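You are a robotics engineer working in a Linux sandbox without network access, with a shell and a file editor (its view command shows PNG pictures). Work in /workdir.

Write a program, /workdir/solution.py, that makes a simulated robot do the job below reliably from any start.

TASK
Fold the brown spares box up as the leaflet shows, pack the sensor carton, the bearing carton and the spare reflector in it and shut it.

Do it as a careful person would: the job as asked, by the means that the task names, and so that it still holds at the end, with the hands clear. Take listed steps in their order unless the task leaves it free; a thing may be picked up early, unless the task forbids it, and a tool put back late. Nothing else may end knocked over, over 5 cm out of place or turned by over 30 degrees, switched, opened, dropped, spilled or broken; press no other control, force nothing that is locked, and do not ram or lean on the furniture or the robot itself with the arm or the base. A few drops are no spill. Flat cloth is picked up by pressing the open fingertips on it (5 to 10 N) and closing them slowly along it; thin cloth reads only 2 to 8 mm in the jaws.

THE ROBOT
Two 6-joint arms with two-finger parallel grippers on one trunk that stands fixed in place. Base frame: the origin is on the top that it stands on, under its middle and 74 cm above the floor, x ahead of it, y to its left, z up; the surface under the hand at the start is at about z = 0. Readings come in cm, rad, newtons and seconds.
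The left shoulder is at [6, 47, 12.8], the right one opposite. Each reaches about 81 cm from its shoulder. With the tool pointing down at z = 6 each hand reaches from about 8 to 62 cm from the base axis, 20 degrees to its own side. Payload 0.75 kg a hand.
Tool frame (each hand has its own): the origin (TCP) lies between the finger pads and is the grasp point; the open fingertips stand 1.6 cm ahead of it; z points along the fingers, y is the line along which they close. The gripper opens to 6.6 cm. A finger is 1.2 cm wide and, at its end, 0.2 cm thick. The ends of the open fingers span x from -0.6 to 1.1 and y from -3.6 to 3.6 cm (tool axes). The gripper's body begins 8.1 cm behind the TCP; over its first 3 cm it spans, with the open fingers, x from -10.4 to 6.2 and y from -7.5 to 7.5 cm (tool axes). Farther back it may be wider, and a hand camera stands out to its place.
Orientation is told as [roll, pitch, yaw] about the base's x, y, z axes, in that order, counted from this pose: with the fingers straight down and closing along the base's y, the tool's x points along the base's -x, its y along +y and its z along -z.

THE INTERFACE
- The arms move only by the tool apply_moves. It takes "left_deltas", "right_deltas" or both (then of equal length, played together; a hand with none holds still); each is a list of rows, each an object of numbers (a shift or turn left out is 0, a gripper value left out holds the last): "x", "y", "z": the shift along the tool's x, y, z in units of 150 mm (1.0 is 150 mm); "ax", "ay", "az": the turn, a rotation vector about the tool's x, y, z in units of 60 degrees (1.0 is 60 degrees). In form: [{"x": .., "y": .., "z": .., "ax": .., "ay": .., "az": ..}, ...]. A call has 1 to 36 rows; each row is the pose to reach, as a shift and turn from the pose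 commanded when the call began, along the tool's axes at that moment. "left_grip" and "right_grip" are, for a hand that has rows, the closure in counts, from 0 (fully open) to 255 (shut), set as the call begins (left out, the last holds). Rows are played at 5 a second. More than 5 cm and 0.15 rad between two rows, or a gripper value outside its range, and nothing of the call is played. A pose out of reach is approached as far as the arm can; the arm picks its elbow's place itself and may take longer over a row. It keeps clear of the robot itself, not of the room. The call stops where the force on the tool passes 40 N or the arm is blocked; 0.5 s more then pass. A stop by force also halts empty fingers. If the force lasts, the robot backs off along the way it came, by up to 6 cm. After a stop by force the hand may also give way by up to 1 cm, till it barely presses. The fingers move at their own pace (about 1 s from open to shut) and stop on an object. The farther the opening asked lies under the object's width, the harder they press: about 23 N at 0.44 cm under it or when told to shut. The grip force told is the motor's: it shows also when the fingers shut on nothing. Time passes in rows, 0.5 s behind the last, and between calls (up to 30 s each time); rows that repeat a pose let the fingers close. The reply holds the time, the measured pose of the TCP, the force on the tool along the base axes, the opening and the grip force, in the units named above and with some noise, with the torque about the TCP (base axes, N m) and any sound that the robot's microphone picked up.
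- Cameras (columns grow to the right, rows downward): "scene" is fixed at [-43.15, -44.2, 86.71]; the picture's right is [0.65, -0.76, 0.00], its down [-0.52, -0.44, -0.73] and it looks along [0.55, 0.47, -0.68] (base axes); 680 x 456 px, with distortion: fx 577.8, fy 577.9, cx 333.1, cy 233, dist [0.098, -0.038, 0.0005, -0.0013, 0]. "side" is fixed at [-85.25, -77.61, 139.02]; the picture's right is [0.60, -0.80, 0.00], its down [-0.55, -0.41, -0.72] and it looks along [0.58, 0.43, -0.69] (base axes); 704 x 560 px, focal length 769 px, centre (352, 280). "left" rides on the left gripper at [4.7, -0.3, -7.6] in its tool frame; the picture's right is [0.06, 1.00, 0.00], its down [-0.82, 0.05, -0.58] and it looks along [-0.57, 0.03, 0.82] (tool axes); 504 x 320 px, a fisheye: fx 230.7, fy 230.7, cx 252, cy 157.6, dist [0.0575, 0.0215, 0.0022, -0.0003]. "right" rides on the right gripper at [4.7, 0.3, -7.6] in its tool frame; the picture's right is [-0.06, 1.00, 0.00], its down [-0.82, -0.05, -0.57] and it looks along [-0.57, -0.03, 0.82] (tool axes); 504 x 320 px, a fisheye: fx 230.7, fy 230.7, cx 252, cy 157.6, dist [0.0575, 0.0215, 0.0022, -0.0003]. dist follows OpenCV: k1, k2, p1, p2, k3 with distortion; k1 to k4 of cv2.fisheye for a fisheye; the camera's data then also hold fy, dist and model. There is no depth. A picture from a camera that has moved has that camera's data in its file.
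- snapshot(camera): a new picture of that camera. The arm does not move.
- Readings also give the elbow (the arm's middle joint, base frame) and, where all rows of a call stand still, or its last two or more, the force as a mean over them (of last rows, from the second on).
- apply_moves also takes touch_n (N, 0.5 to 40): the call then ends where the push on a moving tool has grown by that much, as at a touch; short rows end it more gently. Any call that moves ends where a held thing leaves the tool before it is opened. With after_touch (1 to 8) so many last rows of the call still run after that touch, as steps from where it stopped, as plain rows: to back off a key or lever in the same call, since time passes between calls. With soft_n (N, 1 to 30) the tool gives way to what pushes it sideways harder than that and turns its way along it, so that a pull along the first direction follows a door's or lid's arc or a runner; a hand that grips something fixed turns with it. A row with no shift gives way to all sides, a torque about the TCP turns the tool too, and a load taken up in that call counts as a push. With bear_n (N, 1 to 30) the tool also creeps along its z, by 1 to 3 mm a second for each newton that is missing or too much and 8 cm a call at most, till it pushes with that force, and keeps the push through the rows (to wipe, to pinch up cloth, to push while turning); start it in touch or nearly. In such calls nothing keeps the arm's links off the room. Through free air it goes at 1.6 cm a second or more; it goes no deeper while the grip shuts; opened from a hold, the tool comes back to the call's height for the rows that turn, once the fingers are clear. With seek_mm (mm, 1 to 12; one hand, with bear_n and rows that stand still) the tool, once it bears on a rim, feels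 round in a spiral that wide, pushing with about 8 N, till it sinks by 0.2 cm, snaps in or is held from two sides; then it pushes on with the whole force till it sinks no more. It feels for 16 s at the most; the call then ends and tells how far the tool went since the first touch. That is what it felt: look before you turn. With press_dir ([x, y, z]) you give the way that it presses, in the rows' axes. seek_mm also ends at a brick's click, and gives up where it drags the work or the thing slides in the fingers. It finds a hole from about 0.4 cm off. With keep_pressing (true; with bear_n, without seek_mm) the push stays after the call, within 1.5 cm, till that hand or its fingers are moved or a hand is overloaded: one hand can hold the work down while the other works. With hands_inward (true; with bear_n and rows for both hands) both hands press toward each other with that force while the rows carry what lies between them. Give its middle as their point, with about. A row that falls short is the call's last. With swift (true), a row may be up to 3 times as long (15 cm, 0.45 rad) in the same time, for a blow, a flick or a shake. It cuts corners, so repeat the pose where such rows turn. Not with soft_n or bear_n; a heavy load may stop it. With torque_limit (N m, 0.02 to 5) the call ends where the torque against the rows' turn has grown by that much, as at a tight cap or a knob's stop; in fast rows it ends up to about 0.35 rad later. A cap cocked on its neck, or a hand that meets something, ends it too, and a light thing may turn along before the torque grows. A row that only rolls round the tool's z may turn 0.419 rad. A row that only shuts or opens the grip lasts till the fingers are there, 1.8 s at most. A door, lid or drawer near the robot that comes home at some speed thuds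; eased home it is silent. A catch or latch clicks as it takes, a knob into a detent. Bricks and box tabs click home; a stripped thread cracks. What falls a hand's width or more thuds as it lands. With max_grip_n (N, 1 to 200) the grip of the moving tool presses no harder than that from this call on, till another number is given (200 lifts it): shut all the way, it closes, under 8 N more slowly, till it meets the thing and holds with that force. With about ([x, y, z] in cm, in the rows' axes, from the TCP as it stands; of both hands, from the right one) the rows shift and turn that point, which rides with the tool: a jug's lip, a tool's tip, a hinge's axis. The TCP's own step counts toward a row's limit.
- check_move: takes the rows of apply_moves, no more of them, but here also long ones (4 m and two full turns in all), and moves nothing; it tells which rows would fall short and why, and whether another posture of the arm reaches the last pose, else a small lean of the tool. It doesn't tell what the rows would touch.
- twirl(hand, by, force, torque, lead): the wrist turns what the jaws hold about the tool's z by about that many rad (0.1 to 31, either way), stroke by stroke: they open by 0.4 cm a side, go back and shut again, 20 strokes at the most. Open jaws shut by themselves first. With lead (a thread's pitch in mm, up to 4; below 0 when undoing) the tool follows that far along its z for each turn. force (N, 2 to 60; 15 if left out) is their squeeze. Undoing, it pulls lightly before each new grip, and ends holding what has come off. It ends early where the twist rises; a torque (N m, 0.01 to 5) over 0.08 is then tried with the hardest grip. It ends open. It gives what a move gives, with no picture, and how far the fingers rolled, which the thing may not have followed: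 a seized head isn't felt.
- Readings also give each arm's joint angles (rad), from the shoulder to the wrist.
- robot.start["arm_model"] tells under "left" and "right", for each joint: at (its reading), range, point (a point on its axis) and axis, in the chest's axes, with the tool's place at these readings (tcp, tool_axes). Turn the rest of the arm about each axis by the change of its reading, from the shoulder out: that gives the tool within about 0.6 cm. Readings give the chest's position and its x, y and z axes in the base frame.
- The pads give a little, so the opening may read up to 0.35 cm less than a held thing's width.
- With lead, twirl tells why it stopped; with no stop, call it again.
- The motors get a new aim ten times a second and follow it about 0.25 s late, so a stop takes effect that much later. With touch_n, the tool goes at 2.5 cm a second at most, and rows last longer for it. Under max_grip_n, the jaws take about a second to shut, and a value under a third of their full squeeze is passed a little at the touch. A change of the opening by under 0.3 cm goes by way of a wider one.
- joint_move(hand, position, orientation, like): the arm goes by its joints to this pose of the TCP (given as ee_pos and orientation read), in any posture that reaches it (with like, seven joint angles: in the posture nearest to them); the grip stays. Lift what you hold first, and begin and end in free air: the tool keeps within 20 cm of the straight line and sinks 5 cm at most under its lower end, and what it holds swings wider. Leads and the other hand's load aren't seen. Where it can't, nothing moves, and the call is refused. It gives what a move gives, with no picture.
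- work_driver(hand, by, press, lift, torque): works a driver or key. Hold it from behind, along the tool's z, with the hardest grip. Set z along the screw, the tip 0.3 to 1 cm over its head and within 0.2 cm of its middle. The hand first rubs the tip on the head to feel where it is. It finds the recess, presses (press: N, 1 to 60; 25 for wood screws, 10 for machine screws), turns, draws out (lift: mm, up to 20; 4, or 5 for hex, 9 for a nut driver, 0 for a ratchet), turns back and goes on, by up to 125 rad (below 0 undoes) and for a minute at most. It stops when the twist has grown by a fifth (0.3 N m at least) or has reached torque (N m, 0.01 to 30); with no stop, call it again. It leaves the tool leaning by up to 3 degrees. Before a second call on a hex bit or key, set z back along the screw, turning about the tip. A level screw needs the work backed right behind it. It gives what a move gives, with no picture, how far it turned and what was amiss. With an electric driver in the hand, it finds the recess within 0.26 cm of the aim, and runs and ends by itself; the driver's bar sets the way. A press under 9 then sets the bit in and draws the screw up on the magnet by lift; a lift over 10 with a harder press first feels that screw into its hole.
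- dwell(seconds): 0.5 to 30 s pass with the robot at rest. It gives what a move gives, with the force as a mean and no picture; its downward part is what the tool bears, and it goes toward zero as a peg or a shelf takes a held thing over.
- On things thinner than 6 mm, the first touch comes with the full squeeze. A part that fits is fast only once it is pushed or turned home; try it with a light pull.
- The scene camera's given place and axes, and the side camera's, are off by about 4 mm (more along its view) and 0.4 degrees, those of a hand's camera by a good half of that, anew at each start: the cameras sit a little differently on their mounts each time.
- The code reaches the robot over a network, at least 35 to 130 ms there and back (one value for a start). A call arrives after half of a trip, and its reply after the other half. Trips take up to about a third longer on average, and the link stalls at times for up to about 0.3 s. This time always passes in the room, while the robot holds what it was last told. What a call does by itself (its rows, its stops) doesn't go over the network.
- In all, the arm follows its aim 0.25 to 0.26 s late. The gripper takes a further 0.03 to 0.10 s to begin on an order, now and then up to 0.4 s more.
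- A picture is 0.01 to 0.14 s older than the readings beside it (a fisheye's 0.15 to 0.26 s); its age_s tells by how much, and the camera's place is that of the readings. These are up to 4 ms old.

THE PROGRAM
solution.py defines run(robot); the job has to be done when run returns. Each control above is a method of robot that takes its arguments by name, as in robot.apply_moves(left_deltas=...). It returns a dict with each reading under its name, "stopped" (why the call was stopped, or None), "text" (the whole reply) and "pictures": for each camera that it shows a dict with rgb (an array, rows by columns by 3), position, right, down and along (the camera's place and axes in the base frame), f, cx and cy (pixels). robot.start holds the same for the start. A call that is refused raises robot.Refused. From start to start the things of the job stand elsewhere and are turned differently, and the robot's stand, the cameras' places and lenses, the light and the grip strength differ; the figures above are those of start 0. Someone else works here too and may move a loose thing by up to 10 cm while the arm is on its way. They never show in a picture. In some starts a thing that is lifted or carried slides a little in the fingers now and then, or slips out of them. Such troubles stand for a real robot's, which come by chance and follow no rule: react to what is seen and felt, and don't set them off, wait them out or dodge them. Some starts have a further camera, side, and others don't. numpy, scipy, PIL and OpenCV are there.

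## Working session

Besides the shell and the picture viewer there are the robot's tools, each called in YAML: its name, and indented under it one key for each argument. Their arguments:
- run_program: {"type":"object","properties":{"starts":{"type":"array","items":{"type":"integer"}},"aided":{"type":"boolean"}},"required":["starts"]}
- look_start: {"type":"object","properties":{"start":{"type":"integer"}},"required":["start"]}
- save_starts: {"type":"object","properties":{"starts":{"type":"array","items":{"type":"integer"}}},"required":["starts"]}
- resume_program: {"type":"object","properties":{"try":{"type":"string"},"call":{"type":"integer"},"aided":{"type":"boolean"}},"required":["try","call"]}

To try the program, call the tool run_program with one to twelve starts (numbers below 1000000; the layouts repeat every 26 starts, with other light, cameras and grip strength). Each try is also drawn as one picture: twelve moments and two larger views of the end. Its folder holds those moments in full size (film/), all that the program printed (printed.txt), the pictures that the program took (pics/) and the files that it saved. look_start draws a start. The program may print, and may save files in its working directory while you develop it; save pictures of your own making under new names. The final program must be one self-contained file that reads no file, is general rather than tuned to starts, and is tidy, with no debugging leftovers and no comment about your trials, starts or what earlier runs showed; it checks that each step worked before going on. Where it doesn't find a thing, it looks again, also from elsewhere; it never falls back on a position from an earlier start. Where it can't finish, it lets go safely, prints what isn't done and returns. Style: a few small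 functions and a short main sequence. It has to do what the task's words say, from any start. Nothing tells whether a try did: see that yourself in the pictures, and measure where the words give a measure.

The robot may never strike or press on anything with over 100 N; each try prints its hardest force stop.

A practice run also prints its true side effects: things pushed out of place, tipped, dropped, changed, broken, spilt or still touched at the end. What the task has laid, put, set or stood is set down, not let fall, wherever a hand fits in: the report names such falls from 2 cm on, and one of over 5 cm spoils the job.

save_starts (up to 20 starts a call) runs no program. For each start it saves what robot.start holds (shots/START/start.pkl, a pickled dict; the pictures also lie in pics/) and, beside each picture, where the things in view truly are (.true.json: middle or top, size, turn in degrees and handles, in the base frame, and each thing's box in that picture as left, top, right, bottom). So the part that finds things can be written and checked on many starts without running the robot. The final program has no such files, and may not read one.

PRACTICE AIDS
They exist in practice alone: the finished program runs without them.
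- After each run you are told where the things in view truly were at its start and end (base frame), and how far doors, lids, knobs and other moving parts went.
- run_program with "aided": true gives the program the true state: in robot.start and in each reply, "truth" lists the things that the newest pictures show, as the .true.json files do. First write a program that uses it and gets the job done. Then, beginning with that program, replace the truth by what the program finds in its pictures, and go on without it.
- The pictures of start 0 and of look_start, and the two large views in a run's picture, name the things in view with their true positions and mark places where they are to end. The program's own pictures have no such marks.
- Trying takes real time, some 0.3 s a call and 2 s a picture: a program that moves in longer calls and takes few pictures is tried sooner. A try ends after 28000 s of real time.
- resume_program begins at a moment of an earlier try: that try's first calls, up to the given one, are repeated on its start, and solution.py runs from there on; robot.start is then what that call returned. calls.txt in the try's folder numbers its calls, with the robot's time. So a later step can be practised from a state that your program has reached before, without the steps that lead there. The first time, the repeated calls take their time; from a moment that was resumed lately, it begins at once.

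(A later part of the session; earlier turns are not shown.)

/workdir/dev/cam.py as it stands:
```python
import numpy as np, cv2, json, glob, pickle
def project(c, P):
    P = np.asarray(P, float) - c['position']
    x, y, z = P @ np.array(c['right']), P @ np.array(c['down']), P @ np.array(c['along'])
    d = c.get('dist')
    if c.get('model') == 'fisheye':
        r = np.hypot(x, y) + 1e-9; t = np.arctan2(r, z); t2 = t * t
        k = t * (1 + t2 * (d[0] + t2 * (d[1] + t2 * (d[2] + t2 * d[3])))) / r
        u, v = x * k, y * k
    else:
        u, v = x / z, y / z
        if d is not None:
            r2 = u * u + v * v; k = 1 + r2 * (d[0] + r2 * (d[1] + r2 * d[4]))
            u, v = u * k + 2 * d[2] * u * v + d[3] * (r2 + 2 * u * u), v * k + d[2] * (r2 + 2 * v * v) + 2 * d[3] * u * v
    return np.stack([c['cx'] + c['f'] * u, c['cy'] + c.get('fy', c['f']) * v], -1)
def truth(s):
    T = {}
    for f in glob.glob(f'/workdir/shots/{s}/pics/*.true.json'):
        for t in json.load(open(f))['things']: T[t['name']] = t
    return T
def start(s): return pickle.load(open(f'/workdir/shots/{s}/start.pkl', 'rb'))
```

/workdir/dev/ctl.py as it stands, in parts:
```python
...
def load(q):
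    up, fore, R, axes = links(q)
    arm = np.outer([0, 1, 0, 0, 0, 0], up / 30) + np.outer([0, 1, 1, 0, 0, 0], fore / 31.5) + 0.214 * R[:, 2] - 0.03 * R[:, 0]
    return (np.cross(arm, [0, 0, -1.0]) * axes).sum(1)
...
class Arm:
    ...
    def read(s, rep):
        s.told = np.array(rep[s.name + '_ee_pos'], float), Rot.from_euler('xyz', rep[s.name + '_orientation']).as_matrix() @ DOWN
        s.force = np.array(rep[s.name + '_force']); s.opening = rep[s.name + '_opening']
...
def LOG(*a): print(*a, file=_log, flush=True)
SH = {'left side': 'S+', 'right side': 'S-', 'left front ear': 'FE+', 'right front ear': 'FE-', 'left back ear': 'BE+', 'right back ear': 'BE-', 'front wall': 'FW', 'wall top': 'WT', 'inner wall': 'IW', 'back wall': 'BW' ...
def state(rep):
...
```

View /workdir/pics/m.png

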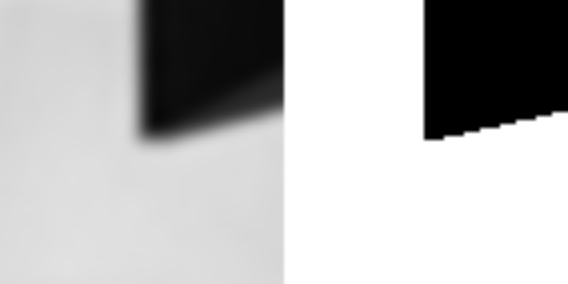

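```bash
mkdir -p /workdir/src && cd /workdir/src && cat > a_arm.py <<'E'
"""Folds the spares box as its leaflet shows, packs the three spares and shuts the lid.

Lengths are in cm, forces in N, joint angles in rad and all other angles in degrees.
"""
import re

import cv2
import numpy as np
from scipy.spatial.transform import Rotation

X, Y, Z = np.eye(3)
DOWN = np.diag([-1.0, 1.0, -1.0])


class Failed(Exception):
    """A step didn't work out."""


def cos(a):
    return np.cos(np.radians(a))


def sin(a):
    return np.sin(np.radians(a))


def turned(vector):
    return cv2.Rodrigues(np.asarray(vector, float))[0]


def turn_of(R):
    return Rotation.from_matrix(R).as_rotvec()


def rx(a):
    return turned(np.radians(a) * X)


def ry(a):
    return turned(np.radians(a) * Y)


def rz(a):
    return turned(np.radians(a) * Z)


# ---------------------------------------------------------------------------------------------- the arms

SHOULDER = {'left': np.array([6.0, 47.0, 12.8]), 'right': np.array([6.0, -47.0, 12.8])}
UPPER, BEND, FORE, HAND = np.hypot(6, 30), np.arctan2(6, 30), 30.0, 19.97
LOWEST, HIGHEST = np.array([-3, -1.78, 0.3, -3, 0.1, -3.05]), np.array([3, 1.2, 3.05, 3, 2.17, 3.05])
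TIP, OPEN = np.array([0.3, 0.0, 1.6]), 6.6
STIFFNESS = np.array([65, 180, 130, 65, 125, 10.0])
SAG, FRICTION, LOAD_FRICTION, PLAY = np.array([[0, 13.7, 6.4, 31, 21.7, 0], [4.5, 1.9, 0, 3.4, 2, 5.6],
                                               [0, 7.1, 9.6, 7.4, 5.9, 0], [3, 0, 0, 6, 3, 2]]) / 1000


def links(q):
    """Upper arm, forearm, tool axes and joint axes at these joint angles."""
    waist = turned(q[0] * Z)
    elbow = waist @ turned((q[1] + q[2]) * Y)
    rolled = elbow @ turned(q[3] * Z)
    R = rolled @ turned(q[4] * Y) @ turned(q[5] * Z)
    axes = np.array([Z, waist @ Y, waist @ Y, elbow @ Z, rolled @ Y, R @ Z])
    return UPPER * waist @ turned((q[1] + BEND) * Y) @ Z, FORE * elbow @ Z, R, axes


def forward(side, q):
    upper, fore, R, _ = links(q)
    return SHOULDER[side] + upper + fore + HAND * R @ Z, R


def inverse(side, p, R):
    wrist = p - HAND * R @ Z - SHOULDER[side]
    fold = np.arccos(np.clip((wrist @ wrist - UPPER ** 2 - FORE ** 2) / (2 * UPPER * FORE), -1, 1))
    waist = np.arctan2(wrist[1], wrist[0])
    lean = np.arctan2(np.hypot(*wrist[:2]), wrist[2]) - np.arctan2(FORE * np.sin(fold), UPPER + FORE * np.cos(fold))
    M = (turned(waist * Z) @ turned((lean + fold) * Y)).T @ R
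    return np.array([waist, lean - BEND, fold + BEND, np.arctan2(M[1, 2], M[0, 2]),
                     np.arccos(np.clip(M[2, 2], -1, 1)), np.arctan2(M[2, 1], -M[2, 0])])


def lead(q, way, wrench):
    """How far the soft joints must be aimed past q to stand there, moving this way and pushing so."""
    upper, fore, R, axes = links(q)
    beyond = np.outer([1, 1, 0, 0, 0, 0], upper), np.outer([1, 1, 1, 0, 0, 0], fore)
    weight = (np.cross(beyond[0] / 30 + beyond[1] / 31.5 + R @ [-0.03, 0, 0.214], -Z) * axes).sum(1)
    torque = np.cross(axes, sum(beyond) + R @ (HAND * Z + TIP)) @ wrench[:3] / 100 + axes @ wrench[3:]
    return torque / STIFFNESS - SAG * weight + way * (PLAY + FRICTION + LOAD_FRICTION * np.abs(weight))


E
cat > c_eye.py <<'E'
# ---------------------------------------------------------------------------------------------- the box's shape
# The box's frame lies in the middle of its floor, with the front wall toward +y and the lid toward -y.

CARD = 0.3


def blank():
    """Per panel: its parent, the flat way outward over its crease, how far out that lies, and its outline."""
    def whole(*half):
        return list(half) + [(-x, y) for x, y in half[::-1]]

    panels = {'floor': (None, Y, -8.15, whole((8.65, 8.15), (8.65, -8.15))),
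              'front': ('floor', Y, 8.15, whole((8.65, 12.95), (8.65, 8.15))),
              'top': ('front', Y, 12.95, whole((8.4, 13.65), (8.4, 12.95))),
              'inner': ('top', Y, 13.65, whole((8.15, 18.35), (8.4, 13.65))),
              'back': ('floor', -Y, 8.15, whole((8.65, -8.15), (8.65, -12.95))),
              'lid': ('back', -Y, 12.95, whole((8.25, -12.95), (8.25, -28.25))),
              'flap': ('lid', -Y, 28.25, whole((7.7, -28.25), (6.5, -32.25)))}
    for s in (1, -1):
        for name, parent, way, crease, outline in (
                ('side', 'floor', s * X, 8.65, [(8.65, 7.8), (13.45, 7.8), (13.45, -7.8), (8.65, -7.8)]),
                ('front ear', ('side', s), Y, 7.8, [(8.95, 7.8), (8.95, 13.8), (12.2, 13.8), (13.3, 11.8), (13.3, 7.8)]),
                ('back ear', ('side', s), -Y, 7.8, [(8.95, -7.8), (13.3, -7.8), (13.3, -11.3), (12.2, -13.2), (8.95, -13.2)]),
                ('tab', 'inner', Y, 18.35, [(3.1, 18.35), (3.3, 18.6), (6.3, 18.6), (6.5, 18.35)]),
                ('wing', 'lid', s * X, 8.25, [(8.25, -13.45), (9.3, -13.85), (10.3, -14.9), (11.3, -16.4),
                                              (12.17, -18), (12.17, -26.1), (8.25, -27.65)])):
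            panels[name, s] = parent, way, crease, [(s * x, y) for x, y in outline[::s]]
    return panels


def walls(outline):
    """The half spaces (normal, distance) that bound a flat panel."""
    corners = np.pad(outline, ((0, 0), (0, 1)))
    normals = np.cross(Z, np.roll(corners, -1, 0) - corners)
    normals /= np.linalg.norm(normals, axis=1)[:, None]
    return np.r_[normals, [Z, -Z]], np.r_[(normals * corners).sum(1), CARD, 0]


def rims():
    """Points along the upper and lower rim of all panels: panel, place, normal of the cut, normal of the face."""
    points = []
    for i, (_, _, _, outline) in enumerate(PANELS.values()):
        for a, b, normal in zip(np.array(outline), np.roll(outline, -1, 0), WALLS[i][0]):
            n = int(np.linalg.norm(b - a) / 0.6)
            points += [(i, np.r_[a + (b - a) * (k + 0.5) / n, z], normal, face)
                       for k in range(n) for z, face in ((CARD, Z), (0, -Z))]
    return [np.array(column) for column in zip(*points)]


PANELS = blank()
WALLS = [walls(panel[3]) for panel in PANELS.values()]
RIM_PANEL, RIM_POINT, RIM_CUT, RIM_FACE = rims()
FOLD = {name: 3 + i for i, name in enumerate(PANELS)}


def frames(state):
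    """Rotations and shifts that take each flat panel to its place; state is x, y, yaw and the fold angles."""
    placed = {None: (rz(state[2]), np.r_[state[:2], 0])}
    for name, (parent, way, crease, _) in PANELS.items():
        R, t = placed[parent]
        fold, hinge = turned(np.radians(state[FOLD[name]]) * np.array([way[1], -way[0], 0])), crease * way + CARD / 2 * Z
        placed[name] = R @ fold, t + R @ (hinge - fold @ hinge)
    return [np.array(column) for column in zip(*(placed[name] for name in PANELS))]


def covered(state, eye, rays):
    """Which of these rays from the eye meet the box."""
    hit = np.zeros(len(rays), bool)
    for R, t, (normals, distances) in zip(*frames(state), WALLS):
        normals = normals @ R.T
        rate = normals @ rays.T + 1e-9
        reach = (distances - normals @ (eye - t))[:, None] / rate
        hit |= np.where(rate < 0, reach, 0).max(0) < np.where(rate > 0, reach, np.inf).min(0)
    return hit


def silhouette(state, eye):
    """The rim points that the eye sees against the background, their places, and the ways along and outward."""
    R, t = (part[RIM_PANEL] for part in frames(state))
    point, cut, face = (np.einsum('nij,nj->ni', R, v) for v in (RIM_POINT, RIM_CUT, RIM_FACE))
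    ray, along = point + t - eye, np.cross(cut, face)
    out = np.cross(along, ray)
    out *= (np.sign((out * (cut + face)).sum(1)) / np.linalg.norm(out, axis=1))[:, None]
    i = np.flatnonzero((ray * cut).sum(1) * (ray * face).sum(1) < 0)
    for gap in (0.05, 0.5):
        i = i[~covered(state, eye, ray[i] + gap * out[i])]
    return i, (point + t)[i], along[i], out[i]


# ---------------------------------------------------------------------------------------------- seeing

def project(picture, camera, points):
    """Pixels of base-frame points, for a camera (place, axes) with the picture's lens."""
    x, y, z = np.moveaxis((points - camera[0]) @ camera[1], -1, 0)
    k = picture.get('dist', np.zeros(5))
    if picture.get('model') == 'fisheye':
        r = np.hypot(x, y) + 1e-9
        a = np.arctan2(r, z)
        u, v = np.array([x, y]) * a * np.polyval([k[3], k[2], k[1], k[0], 1], a * a) / r
    else:
        x, y = np.clip([x / z, y / z], -1, 1)
        r = x * x + y * y
        u, v = np.array([x, y]) * np.polyval([k[4], k[1], k[0], 1], r)
        u, v = u + 2 * k[2] * x * y + k[3] * (r + 2 * x * x), v + 2 * k[3] * x * y + k[2] * (r + 2 * y * y)
    return np.stack([picture['cx'] + picture['f'] * u, picture['cy'] + picture.get('fy', picture['f']) * v], -1)


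def sample(image, pixels):
    return cv2.remap(image, pixels.astype(np.float32), None, cv2.INTER_LINEAR)


def card_and_bench(picture):
    """Per pixel the redness, and +1 for card, -1 for the green bench, 0 for anything else."""
    r, g, b = cv2.split(cv2.GaussianBlur(picture['rgb'].astype(np.float32), (0, 0), 0.8))
    light = r + g + b + 30
    red, warm = (r - g) / light, (r - b) / light
    greenish = (red < -0.02) & (g > b)
    bench_red, bench_warm = (np.median(red[greenish]), np.median(warm[greenish])) if greenish.mean() > 0.02 else (-0.06, 0)
    card = (red > bench_red + 0.04) & ((warm > bench_warm + 0.06) | (r > 248)) & (light > 170)
    return red, card.astype(np.float32) - ((red < bench_red + 0.03) & (light > 140))


def find_edges(picture, camera, state, reach):
    """For the silhouette's points: rim index, pixel of the card's edge within reach, its normal; and how many
    points the picture contradicts."""
    red, kind = picture['kinds']
    i, points, along, out = silhouette(state, camera[0])
    pixel = project(picture, camera, points)
    normal = (project(picture, camera, points + 0.05 * along) - pixel)[:, ::-1] * [1, -1]
    outward = np.sign(((project(picture, camera, points + 0.05 * out) - pixel) * normal).sum(1))
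    normal *= (outward / np.linalg.norm(normal, axis=1))[:, None]
    steps = np.arange(-reach - 4, reach + 4.1, 0.5)
    red, kind = (sample(image, pixel[:, None] + steps[:, None] * normal[:, None]) for image in (red, kind))
    score = (red[:, 5:-11] - red[:, 11:-5]) * (kind[:, 1:-15] > 0.5) * (kind[:, 15:-1] < -0.5)
    best = (score / (1 + (steps[8:-8] / reach) ** 2)).argmax(1)
    ramp = np.take_along_axis(red, best[:, None] + np.arange(1, 16), 1)
    ramp = (ramp - ramp[:, -1:]) / (ramp[:, :1] - ramp[:, -1:] + 1e-9)
    edge = pixel + (steps[best] + 0.25 + ramp.clip(0, 1).sum(1) / 2)[:, None] * normal
    found, middle = score.max(1) > 0.02, len(steps) // 2
    return i[found], edge[found], normal[found], ((kind[:, middle - 8] < -0.5) | (kind[:, middle + 8] > 0.5)).sum()


SHAPE = 3 + len(PANELS)
MOUNT = {name: slice(SHAPE + 6 * i, SHAPE + 6 * i + 6) for i, name in enumerate(('left', 'right', 'scene'))}
OFFSET = {name: slice(SHAPE + 18 + 6 * i, SHAPE + 24 + 6 * i) for i, name in enumerate(('left', 'right'))}
SLACK = slice(SHAPE + 30, SHAPE + 36)


class Belief:
    """A Kalman filter over the box's place and folds, the cameras' mounts and the arms' joint offsets."""

    def __init__(self):
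        spread = np.r_[np.zeros(SHAPE), np.repeat([0.07, 0.004, 0.07, 0.004, 0.5, 0.008], 3), np.full(12, 0.035), np.zeros(6)]
        self.state, self.spread = np.zeros(len(spread)), np.diag(spread ** 2)

    def doubt(self, index, spread):
        """Forgets all about these values but their mean."""
        index = np.arange(len(self.state))[index]
        self.spread[index, :] = self.spread[:, index] = 0
        self.spread[index, index] = np.square(spread)

    def camera(self, picture, state=None):
        """Where the picture's camera truly was: place and axes."""
        state, name = self.state if state is None else state, picture['name']
        place, axes, R = picture['position'], np.c_[picture['right'], picture['down'], picture['along']], np.eye(3)
        if name in SHOULDER:
            told_p, told_R = picture['told']
            p, R = forward(name, picture['joints'] + state[OFFSET[name]] + state[SLACK])
            place, axes = p + R @ told_R.T @ (place - told_p), R @ told_R.T @ axes
        return place + R @ state[MOUNT[name]][:3], axes @ turned(state[MOUNT[name]][3:])

    def seat_camera(self, picture):
        """Finds how a hand's camera sits on its mount from the corners of the open fingertips."""
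        (p, R), camera = picture['told'], self.camera(picture, np.zeros_like(self.state))
        p, R = forward(picture['name'], picture['joints'])
        x, y = np.mgrid[-0.7:0.71:0.02, -0.7:0.71:0.02]
        wedge = 1 - ((y > 0) & (x < -0.24 * y)).astype(np.float32)
        x, y = np.mgrid[-1.4:1.41:0.02, -1.4:1.41:0.02]
        rows, shifts = [], []
        for s in (1, -1):
            corner = np.array([0.9, 3.32 * s, 1.6])
            patch = p + (corner + np.stack([x, s * y, 0 * x], -1)) @ R.T
            match = cv2.matchTemplate(sample(picture['rgb'].mean(2, np.float32), project(picture, camera, patch)),
                                      wedge, cv2.TM_CCOEFF_NORMED)
            if match.max() < 0.9:
                return False
            ray = corner - R.T @ (camera[0] - p)
            rows += [[-1, 0, ray[0] / ray[2]], [0, -1, ray[1] / ray[2]]]
            shifts += list((np.array(np.unravel_index(match.argmax(), match.shape)) * 0.02 - 0.7) * [1, s])
        self.state[MOUNT[picture['name']]][:3] = np.linalg.lstsq(rows, shifts, rcond=None)[0]
        return True

    def search(self, pictures, yaws):
        """Puts the box, folded as believed, where it explains these pictures best."""
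        x, y = np.mgrid[-25:60, -75:45]
        bench, best = np.stack([x, y, 0 * x], -1), -np.inf
        views = [(c[0], sample(p['kinds'][1], project(p, c, bench))) for p in pictures for c in [self.camera(p)]]
        trial = self.state.copy()
        trial[:2] = np.round(trial[:2])
        for trial[2] in yaws:
            score = sum(cv2.filter2D(kind - 0.2 * (kind > 0), -1, covered(trial, eye, bench.reshape(-1, 3) - eye).reshape(x.shape).astype(np.float32),
                                     anchor=(int(trial[1]) + 75, int(trial[0]) + 25), borderType=cv2.BORDER_CONSTANT)
                        for eye, kind in views)
            score[(x < 0) | (x > 35)] = -np.inf
            if score.max() > best:
                best, self.state[:3] = score.max(), (x.flat[score.argmax()], y.flat[score.argmax()], trial[2])

    def scan(self, picture, fold, angles):
        """Sets a fold to that of the angles at which its edges show best."""
        camera, scores = self.camera(picture), []
        for self.state[FOLD[fold]] in angles:
            found, _, _, wrong = find_edges(picture, camera, self.state, 4)
            scores.append(len(found) - wrong)
        self.state[FOLD[fold]] = angles[int(np.argmax(scores))]

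    def fit(self, picture, reaches=(24, 12, 6, 3)):
        """Takes the picture's edges in. Gives how many agree, and their share of those that can be judged."""
        self.state[SLACK] = 0
        self.doubt(SLACK, 0.003)
        free = np.flatnonzero(np.diag(self.spread) > 0)
        prior, known = self.state[free], np.linalg.inv(self.spread[np.ix_(free, free)])
        nudges = np.diag(np.sqrt(np.diag(self.spread)) / 1000)[free]

        def misses(state):
            R, t = (part[RIM_PANEL[i]] for part in frames(state))
            points = np.einsum('nij,nj->ni', R, RIM_POINT[i]) + t
            return ((project(picture, self.camera(picture, state), points) - edge) * normal).sum(1)

        for reach in reaches:
            i, edge, normal, wrong = find_edges(picture, self.camera(picture), self.state, reach)
            miss, step = misses(self.state), np.zeros(len(free))
            slope = np.array([(misses(self.state + nudge) - miss) / nudge.sum() for nudge in nudges]).T
            for scale in np.geomspace(reach, max(reach / 6, 1), 8):
                weight = 0.3 / (1 + ((miss + slope @ step) / scale) ** 2) ** 2 / scale ** 2
                total = known + slope.T * weight @ slope
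                step = np.linalg.solve(total, known @ (prior - self.state[free]) - slope.T * weight @ miss)
            self.state[free] += step
        self.spread[np.ix_(free, free)] = np.linalg.inv(total)
        agree = (np.abs(miss + slope @ step) < 2).sum()
        return agree, agree / max(agree + wrong, 1)


E
cat > ../dev/v.py <<'E'
import sys, time, pickle, glob, json
for _f in ('a_arm','c_eye'): exec(open(f'/workdir/src/{_f}.py').read())
sys.path.insert(0,'/workdir/dev')
from cam import truth, start
np.set_printoptions(precision=2, suppress=True, linewidth=200)
def prep(c,name,told=None,way=0):
    c=dict(c,name=name); c['kinds']=card_and_bench(c)
    if told: c['told']=told; c['joints']=inverse(name,*told)-PLAY*way
    return c
def draw(b,c,k=1):
    im=c['rgb'][...,::-1].copy(); kind=c['kinds'][1]; im[kind==0]//=2; im=cv2.resize(im,None,fx=k,fy=k); cam=b.camera(c)
    i,P,_,_=silhouette(b.state,cam[0]); j=find_edges(c,cam,b.state,3)[0]
    for n,u in zip(i,project(c,cam,P)): cv2.circle(im,tuple(int(v) for v in np.round((u+.5)*k-.5)),1,(255,0,0) if n in j else (0,0,255),-1)
    return im
def sheet(ims,cols,out='/workdir/pics/m.png'):
    h,w=max(i.shape[0] for i in ims),max(i.shape[1] for i in ims); W=np.zeros((h*-(-len(ims)//cols),w*cols,3),np.uint8)
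    for n,i in enumerate(ims): W[n//cols*h:n//cols*h+i.shape[0],n%cols*w:n%cols*w+i.shape[1]]=i
    cv2.imwrite(out,W)
E
cat > ../dev/t1.py <<'E'
from v import *
ims=[]
for s in range(26):
    c=prep(start(s)['pictures']['scene'],'scene'); t=truth(s)['brown spares box']; b=Belief(); b.state[:2]=15,-15; t0=time.time()
    b.search([c],np.arange(-180,180,5)); x0=b.state[:3].copy(); t1=time.time(); b.doubt(slice(0,3),[1,1,4]); q=b.fit(c,(12,6,3))
    tr=np.r_[t['centre'][:2],t['yaw']%360-180]; print(s,x0-tr,b.state[:3]-tr,q[0],round(q[1],2),round(t1-t0,1),round(time.time()-t1,2))
    if s in(0,3,8,13,16,19): ims.append(draw(b,c))
sheet(ims,3)
E
cd ../dev && python3 t1.py
```

```text
0 [0.5 0.6 0. ] [0.11 0.45 0.32] 216 1.0 0.4 0.05
1 [ 1.5 -0.8  1. ] [ 0.52 -0.17  0.08] 161 0.98 0.4 0.05
2 [ 0.6 -0.4  1. ] [ 0.22 -0.2   0.4 ] 211 1.0 0.5 0.05
3 [ 0.2  0.  -1. ] [0.11 0.12 0.33] 118 0.94 0.4 0.05
4 [ 0.1  0.1 -1. ] [ 0.16 -0.04  0.57] 177 0.98 0.4 0.05
5 [1.2 0.3 0. ] [ 0.64  0.74 -0.14] 169 0.95 0.4 0.05
6 [ 0.7 -1.  -1. ] [ 0.36 -0.2   0.89] 173 0.97 0.4 0.05
7 [ 1.7 -0.1 -2. ] [1.19 0.17 0.57] 105 0.93 0.4 0.05
8 [ 0.7 -0.4  2. ] [0.17 0.2  0.62] 124 0.88 0.4 0.05
9 [-0.3 -0.7  0. ] [-0.32 -0.31 -0.3 ] 146 0.97 0.4 0.05
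10 [-0.4 -0.4  0. ] [-0.44 -0.27 -0.29] 172 0.98 0.4 0.05
11 [ 0.3 -0.7  1. ] [ 0.12 -0.17 -0.07] 172 0.97 0.4 0.05
12 [ 0.1 -0.8 -1. ] [-0.25 -0.45 -0.3 ] 119 0.95 0.4 0.05
13 [ 1.1 -0.9 -2. ] [ 0.47 -0.21 -0.58] 131 0.96 0.4 0.05
14 [ 0.  -0.6 -1. ] [-0.04 -0.45 -0.01] 162 0.97 0.4 0.05
15 [ 1.2 -0.3  2. ] [0.89 0.13 0.13] 120 0.98 0.4 0.05
16 [ 1.3 -0.9  1. ] [ 0.45 -0.25  0.08] 179 0.96 0.4 0.05
17 [ 0.7 -0.3 -2. ] [0.15 0.17 0.45] 153 0.99 0.4 0.05
18 [-0.6 -1.5  1. ] [-0.76 -0.51 -0.43] 169 0.99 0.4 0.05
19 [-1.9 -0.3 -2. ] [-1.66 -0.37 -0.15] 144 0.96 0.4 0.05
20 [ 0.8  0.1 -1. ] [0.15 0.53 0.69] 170 0.98 0.4 0.05
21 [ 0.9 -0.4 -2. ] [ 0.54 -0.44  0.43] 103 0.9 0.4 0.05
22 [ 1.2 -0.2 -1. ] [ 1.   -0.11  0.03] 161 0.99 0.4 0.05
23 [-0.3 -0.6  0. ] [-0.67 -0.19 -0.63] 164 0.98 0.4 0.05
24 [ 0.7  0.5 -3. ] [ 0.56  0.22 -0.23] 141 0.97 0.4 0.05
25 [ 0.3 -1.3  1. ] [ 0.23 -0.84  0.48] 213 0.97 0.4 0.05
```

View /workdir/pics/m.png

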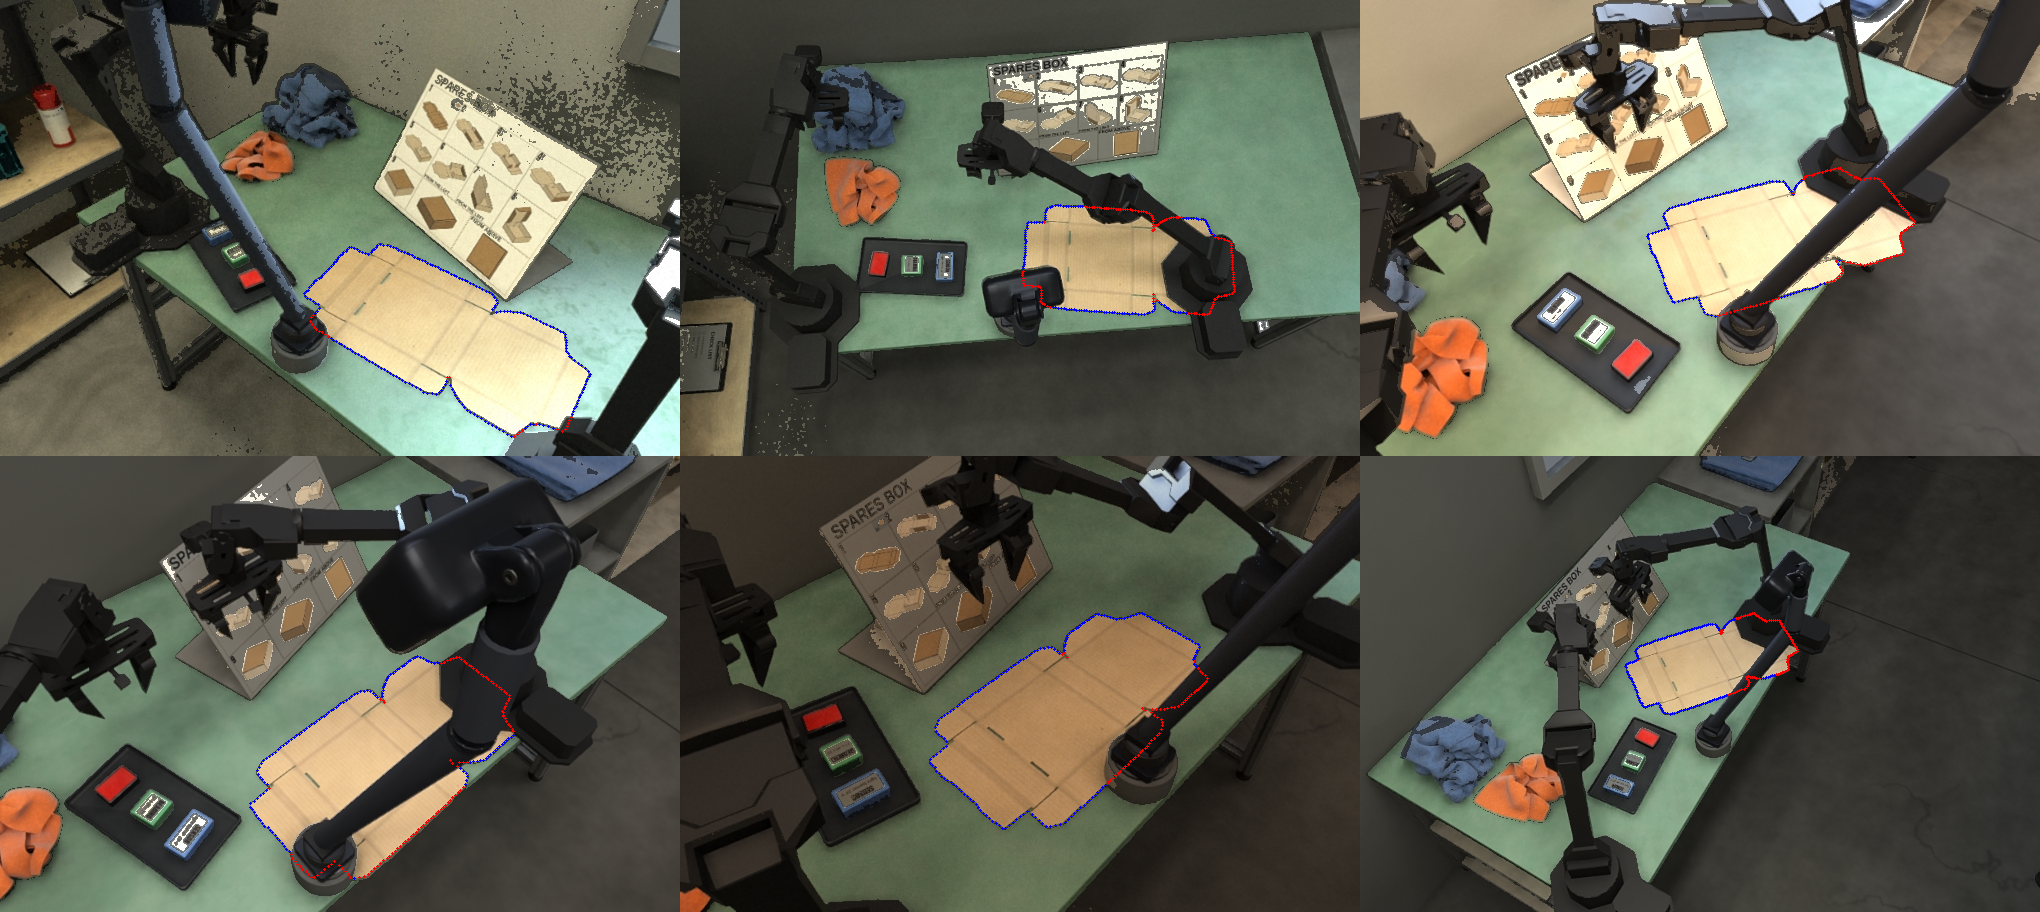

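```bash
cd /workdir/dev && cat > t2.py <<'E'
from v import *
ims=[]
for s in (0,24):
  D,Pc,T=pickle.load(open(f'/workdir/runs/005_start{s}/cal.pkl','rb')); t=[t for t in T if t['name']=='brown spares box'][0]; tr=np.r_[t['centre'][:2],t['yaw']%360-180]
  b=Belief(); b.state[:2]=15,-15; c=prep(start(s)['pictures']['scene'],'scene'); b.search([c],np.arange(-60,60,5)); b.doubt(slice(0,3),[1,1,4]); b.fit(c,(12,6,3)); seated=set()
  for i,(h,(p,R),q,c,qc) in enumerate(Pc):
    d=[d for d in D if np.allclose(d[4],q)][0]; c=prep(c,h,(p,R),np.sign(q-d[3]))
    if h not in seated and b.seat_camera(c): seated.add(h); print('mount',b.state[MOUNT[h]][:3])
    tip=lambda: (lambda p,R:p+R@TIP)(*forward(h,c['joints']+b.state[OFFSET[h]]))
    rel=lambda: rz(-b.state[2])@(tip()-np.r_[b.state[:2],0])
    r0=rel(); n=b.fit(c,(35,24,12,6,3))
    if s==24 or i%3==0: print(s,i,h[0],n[0],round(n[1],2),'tip',rel().round(),'chg',rel()-r0,'box',b.state[:3]-tr,(b.state[OFFSET[h]]*1000).round(),(b.state[SLACK]*1000).round())
    if i in (0,7,19,25): ims.append(draw(b,c))
  print(b.state[MOUNT['left']],b.state[MOUNT['right']])
sheet(ims,4)
E
python3 t2.py
```

```text
mount [-0.22  0.21  0.14]
0 0 r 60 0.94 tip [2. 7. 6.] chg [ 0.08 -0.51  0.12] box [0.04 0.49 0.31] [-4. -8.  2. -4. 21. -7.] [-0. -0.  0. -0.  0. -0.]
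0 3 r 113 0.9 tip [ -0. -11.  10.] chg [-0.11  0.05 -0.18] box [-0.19  0.3   0.19] [ -2. -15.  22.   6.   3. -17.] [ 1.  4.  2.  3. -1. -0.]
0 6 r 106 1.0 tip [ 0. -3. 15.] chg [-0.02  0.02 -0.15] box [-0.07  0.54  0.26] [ -3.  -5.  11.   6.   0. -21.] [-1.  2. -1. -1. -4. -1.]
0 9 r 113 0.91 tip [ -4. -16.  11.] chg [0.08 0.03 0.03] box [-0.13  0.39  0.22] [ -4.  -6.  10.   9.   2. -27.] [ 1. -1. -2. -1. -2. -2.]
0 12 r 70 0.84 tip [-0. -0.  9.] chg [ 0.    0.01 -0.02] box [-0.26  0.32  0.16] [ -2.  -3.   9.   8.   7. -25.] [ 0.  2.  1. -1.  0. -1.]
0 15 r 79 0.96 tip [ 5. -7.  5.] chg [0.02 0.01 0.  ] box [-0.32  0.23  0.12] [ -2.  -5.  10.   7.   7. -26.] [-1.  0. -1. -0. -1.  0.]
0 18 r 95 0.91 tip [-0. -6. 13.] chg [ 0.01 -0.01 -0.02] box [-0.32  0.25  0.14] [ -2.  -3.   8.   8.   8. -27.] [-1.  5.  4. -2.  0. -1.]
mount [-0.13  0.1   0.  ]
0 21 l 94 0.75 tip [ 0.  5. 19.] chg [-0.19 -0.02 -0.16] box [-0.38  0.2   0.22] [  3. -36.  28. -65. -18. -31.] [-1.  3.  2.  1.  1.  1.]
0 24 l 72 0.97 tip [ 1. 12.  3.] chg [-0.04  0.01 -0.1 ] box [-0.2   0.03 -0.07] [ 12. -27.  21. -75. -19. -12.] [-3.  3.  0. -1. -2.  1.]
0 27 l 69 0.78 tip [2. 8. 4.] chg [-0.02  0.01 -0.03] box [-0.16 -0.07 -0.14] [ 10. -23.  19. -73. -22. -11.] [-1.  2.  1.  1.  0.  1.]
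0 30 l 156 0.91 tip [-5.  8. 15.] chg [ 0.02 -0.   -0.06] box [-0.15 -0.09 -0.16] [ 11. -21.  17. -75. -21.  -6.] [-0.  4.  1. -0. -2.  2.]
0 33 l 103 0.87 tip [5. 3. 8.] chg [ 0.02  0.03 -0.05] box [-0.13 -0.15 -0.19] [ 12. -19.  15. -75. -22.  -4.] [1. 4. 2. 2. 1. 1.]
0 36 l 119 0.84 tip [ 2.  7. 10.] chg [ 0.02 -0.01  0.01] box [-0.08 -0.19 -0.28] [ 14. -16.  12. -75. -22.   1.] [ 1. -2. -3.  1. -2.  2.]
[-0.15  0.1  -0.09  0.   -0.   -0.  ] [-0.24  0.17  0.07  0.   -0.   -0.  ]
mount [-0.22 -0.27 -0.22]
24 0 r 50 0.93 tip [4. 9. 6.] chg [ 0.8  -0.87 -0.07] box [ 0.43  0.31 -0.24] [-18.  -8.   8.  -1.  17.  -2.] [-0. -0.  0. -0.  0. -0.]
24 1 r 43 0.83 tip [ 3. 12.  9.] chg [ 0.06  0.03 -0.06] box [ 0.37  0.31 -0.26] [-19.  -7.   9.   5.  15. -11.] [ 0.  0.  0. -1. -0. -1.]
24 2 r 73 0.89 tip [ 4. -9. 10.] chg [0.32 0.06 0.14] box [ 0.16  0.4  -0.38] [-11.  -6.   5. -10.  16.  11.] [-1. -1. -2. -0. -1.  0.]
24 3 r 84 0.9 tip [ 5. -9. 10.] chg [-0.06  0.04 -0.07] box [ 0.19  0.34 -0.36] [-13.  -4.   5.  -6.  17.   5.] [ 2.  2.  1.  2.  1. -0.]
24 4 r 74 0.87 tip [ 4. -9. 13.] chg [-0.08 -0.05 -0.05] box [ 0.3   0.27 -0.31] [-14.  -6.   8. -10.  15.   5.] [ 0.  1.  1. -3. -1. -1.]
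24 5 r 101 0.9 tip [  6. -10.  10.] chg [ 0.09  0.12 -0.01] box [ 0.1   0.18 -0.41] [-12.  -8.  10.  -6.  15.   2.] [ 3. -1. -2.  0. -2. -2.]
24 6 r 110 1.0 tip [ 4. -1. 15.] chg [-0.01  0.05 -0.  ] box [ 0.    0.25 -0.46] [-11.  -5.   7.  -1.  16.  -1.] [ 3. -0. -0.  0. -0. -3.]
24 7 r 100 1.0 tip [ 1.  0. 12.] chg [0.01 0.04 0.05] box [-0.08  0.17 -0.5 ] [-11.  -8.  10.   1.  16.  -2.] [ 2. -2. -2.  2.  0. -1.]
24 8 r 99 0.91 tip [  1. -11.  13.] chg [0.05 0.06 0.02] box [-0.13  0.15 -0.53] [-11.  -7.   8.   2.  18.  -4.] [ 2. -1. -2.  1. -1. -1.]
24 9 r 111 0.94 tip [  1. -14.  11.] chg [0.08 0.07 0.02] box [-0.22  0.13 -0.58] [-10.  -5.   6.   3.  20.  -4.] [ 2. -1. -2. -0. -1. -2.]
24 10 r 79 0.99 tip [ 0.  3. 19.] chg [ 0.02 -0.   -0.04] box [-0.24  0.13 -0.58] [-10.  -4.   6.   3.  20.  -4.] [ 1.  3.  3. -2.  1. -1.]
24 11 r 86 1.0 tip [ 5. -5.  9.] chg [ 0.01  0.04 -0.03] box [-0.24  0.13 -0.59] [-9. -2.  5.  2. 19. -4.] [ 2.  1. -1.  1. -1. -0.]
24 12 r 75 0.89 tip [3. 2. 9.] chg [ 0.01  0.   -0.04] box [-0.27  0.11 -0.61] [-9. -1.  5.  3. 21. -4.] [-0.  2.  2. -1.  1. -1.]
24 13 r 67 1.0 tip [ 5.  7. 11.] chg [0.02 0.02 0.02] box [-0.29  0.06 -0.62] [-9. -3.  7.  3. 20. -4.] [-1. -2. -3. -1. -2. -0.]
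24 14 r 91 0.95 tip [ 3.  2. 14.] chg [0.01 0.03 0.  ] box [-0.33  0.03 -0.64] [-9. -3.  6.  3. 21. -4.] [ 2. -1. -2. -0. -0. -2.]
24 15 r 77 1.0 tip [ 9. -5.  5.] chg [0.01 0.01 0.  ] box [-0.35  0.03 -0.65] [-8. -3.  6.  3. 21. -4.] [ 0. -1. -1. -0. -0. -1.]
24 16 r 65 0.97 tip [ 1. -4. 18.] chg [-0.    0.01 -0.01] box [-0.34  0.04 -0.65] [-8. -2.  6.  3. 21. -4.] [-0.  1. -0. -1. -1. -0.]
24 17 r 61 1.0 tip [ 8. -2.  7.] chg [ 0.01  0.   -0.  ] box [-0.34  0.03 -0.64] [-9. -2.  6.  3. 21. -5.] [-0.  1.  0. -1.  0. -1.]
24 18 r 99 1.0 tip [ 4. -4. 13.] chg [ 0.01 -0.02 -0.02] box [-0.39  0.05 -0.66] [-8. -2.  6.  4. 21. -4.] [ 0.  4.  3. -2. -0. -1.]
mount [-0.12  0.08  0.17]
24 19 l 153 0.98 tip [-2. 17. 11.] chg [-0.29 -0.39  0.16] box [-0.21 -0.   -0.91] [-17.  -8.   9.  28. -34. -18.] [-0. -0.  0.  0. -0. -0.]
24 20 l 113 0.86 tip [-0. 19. 11.] chg [-0.1  -0.07 -0.05] box [-0.21  0.   -0.91] [-22.  -7.   9.  32. -35. -20.] [-2.  2. -1.  0. -0.  1.]
24 21 l 123 0.92 tip [ 3.  7. 17.] chg [ 0.03  0.05 -0.2 ] box [-0.15 -0.04 -1.01] [-21.  -1.   6.  34. -33. -14.] [-0.  3.  2.  4.  1.  3.]
24 22 l 123 0.87 tip [ 4.  7. 17.] chg [ 0.01 -0.   -0.1 ] box [-0.09 -0.05 -1.1 ] [-20.   0.   5.  37. -35. -12.] [ 0.  2. -0.  1. -2.  1.]
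24 23 l 104 0.95 tip [ 3. 12.  7.] chg [-0.11 -0.11  0.04] box [-0.16 -0.04 -1.  ] [-25.  -2.   9.  39. -40. -18.] [-4. -2. -2. -2. -2.  0.]
24 24 l 59 0.87 tip [ 3. 13.  3.] chg [-0.03 -0.04  0.03] box [-0.17 -0.02 -0.97] [-27.  -4.  10.  40. -41. -19.] [-2. -1. -1.  1. -1.  1.]
24 25 l 51 0.89 tip [ 9. 13.  9.] chg [-0.08 -0.09 -0.03] box [-0.23  0.01 -0.88] [-31.  -5.  13.  41. -43. -24.] [-3.  3. -1. -2. -2. -2.]
24 26 l 74 0.97 tip [ 5. 14.  9.] chg [-0.04 -0.03 -0.05] box [-0.23  0.01 -0.87] [-31.  -4.  14.  39. -45. -23.] [-2.  2. -1. -1. -2.  1.]
24 27 l 89 0.79 tip [ 4. 11.  3.] chg [-0.02  0.01 -0.02] box [-0.2  -0.01 -0.93] [-31.  -4.  14.  41. -46. -22.] [-1.  1.  1.  2.  0.  2.]
24 28 l 94 0.87 tip [ 4. 12.  1.] chg [-0.   -0.01  0.01] box [-0.19 -0.02 -0.94] [-32.  -4.  13.  42. -46. -22.] [-1. -1. -1.  2. -0.  2.]
24 29 l 67 0.76 tip [ 6.  6. 12.] chg [ 0.04  0.03 -0.01] box [-0.17 -0.01 -0.97] [-31.  -4.  12.  43. -45. -20.] [ 2. -1. -1.  2. -0.  2.]
24 30 l 110 0.88 tip [-2.  9. 15.] chg [ 0.01 -0.01 -0.01] box [-0.17  0.01 -0.96] [-30.  -4.  14.  42. -46. -20.] [-0.  1. -1.  1. -1.  1.]
24 31 l 44 0.69 tip [1. 8. 1.] chg [ 0. -0.  0.] box [-0.17  0.01 -0.96] [-30.  -4.  14.  43. -46. -20.] [ 0. -0. -0.  0. -0. -0.]
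24 32 l 98 0.91 tip [-3.  7. 11.] chg [-0.   -0.01 -0.03] box [-0.17  0.01 -0.96] [-30.  -4.  14.  42. -47. -19.] [-3.  1. -0. -2. -2.  1.]
24 33 l 87 0.88 tip [8. 5. 7.] chg [ 0.01  0.01 -0.03] box [-0.15 -0.02 -1.  ] [-30.  -3.  13.  43. -47. -18.] [0. 3. 2. 3. 1. 1.]
24 34 l 90 0.95 tip [-6.  3. 17.] chg [ 0.01 -0.02 -0.01] box [-0.12 -0.02 -1.04] [-29.  -2.  12.  42. -47. -16.] [ 0.  0. -1.  1. -1.  1.]
24 35 l 92 0.94 tip [1. 7. 6.] chg [0.02 0.   0.  ] box [-0.13 -0.01 -1.02] [-29.  -3.  13.  43. -47. -16.] [ 1. -2. -3.  3. -2.  2.]
24 36 l 99 0.86 tip [4. 9. 8.] chg [ 0.02 -0.01  0.  ] box [-0.12 -0.02 -1.04] [-29.  -2.  11.  43. -47. -15.] [ 1. -0. -1.  2. -1.  2.]
24 37 l 89 0.95 tip [-1. 11. 10.] chg [-0.   -0.02 -0.02] box [-0.11 -0.03 -1.06] [-29.  -1.  11.  43. -48. -14.] [-0.  4.  1.  2. -1.  1.]
[-0.2   0.14  0.05  0.    0.    0.  ] [-0.2  -0.26 -0.23  0.   -0.   -0.  ]
```

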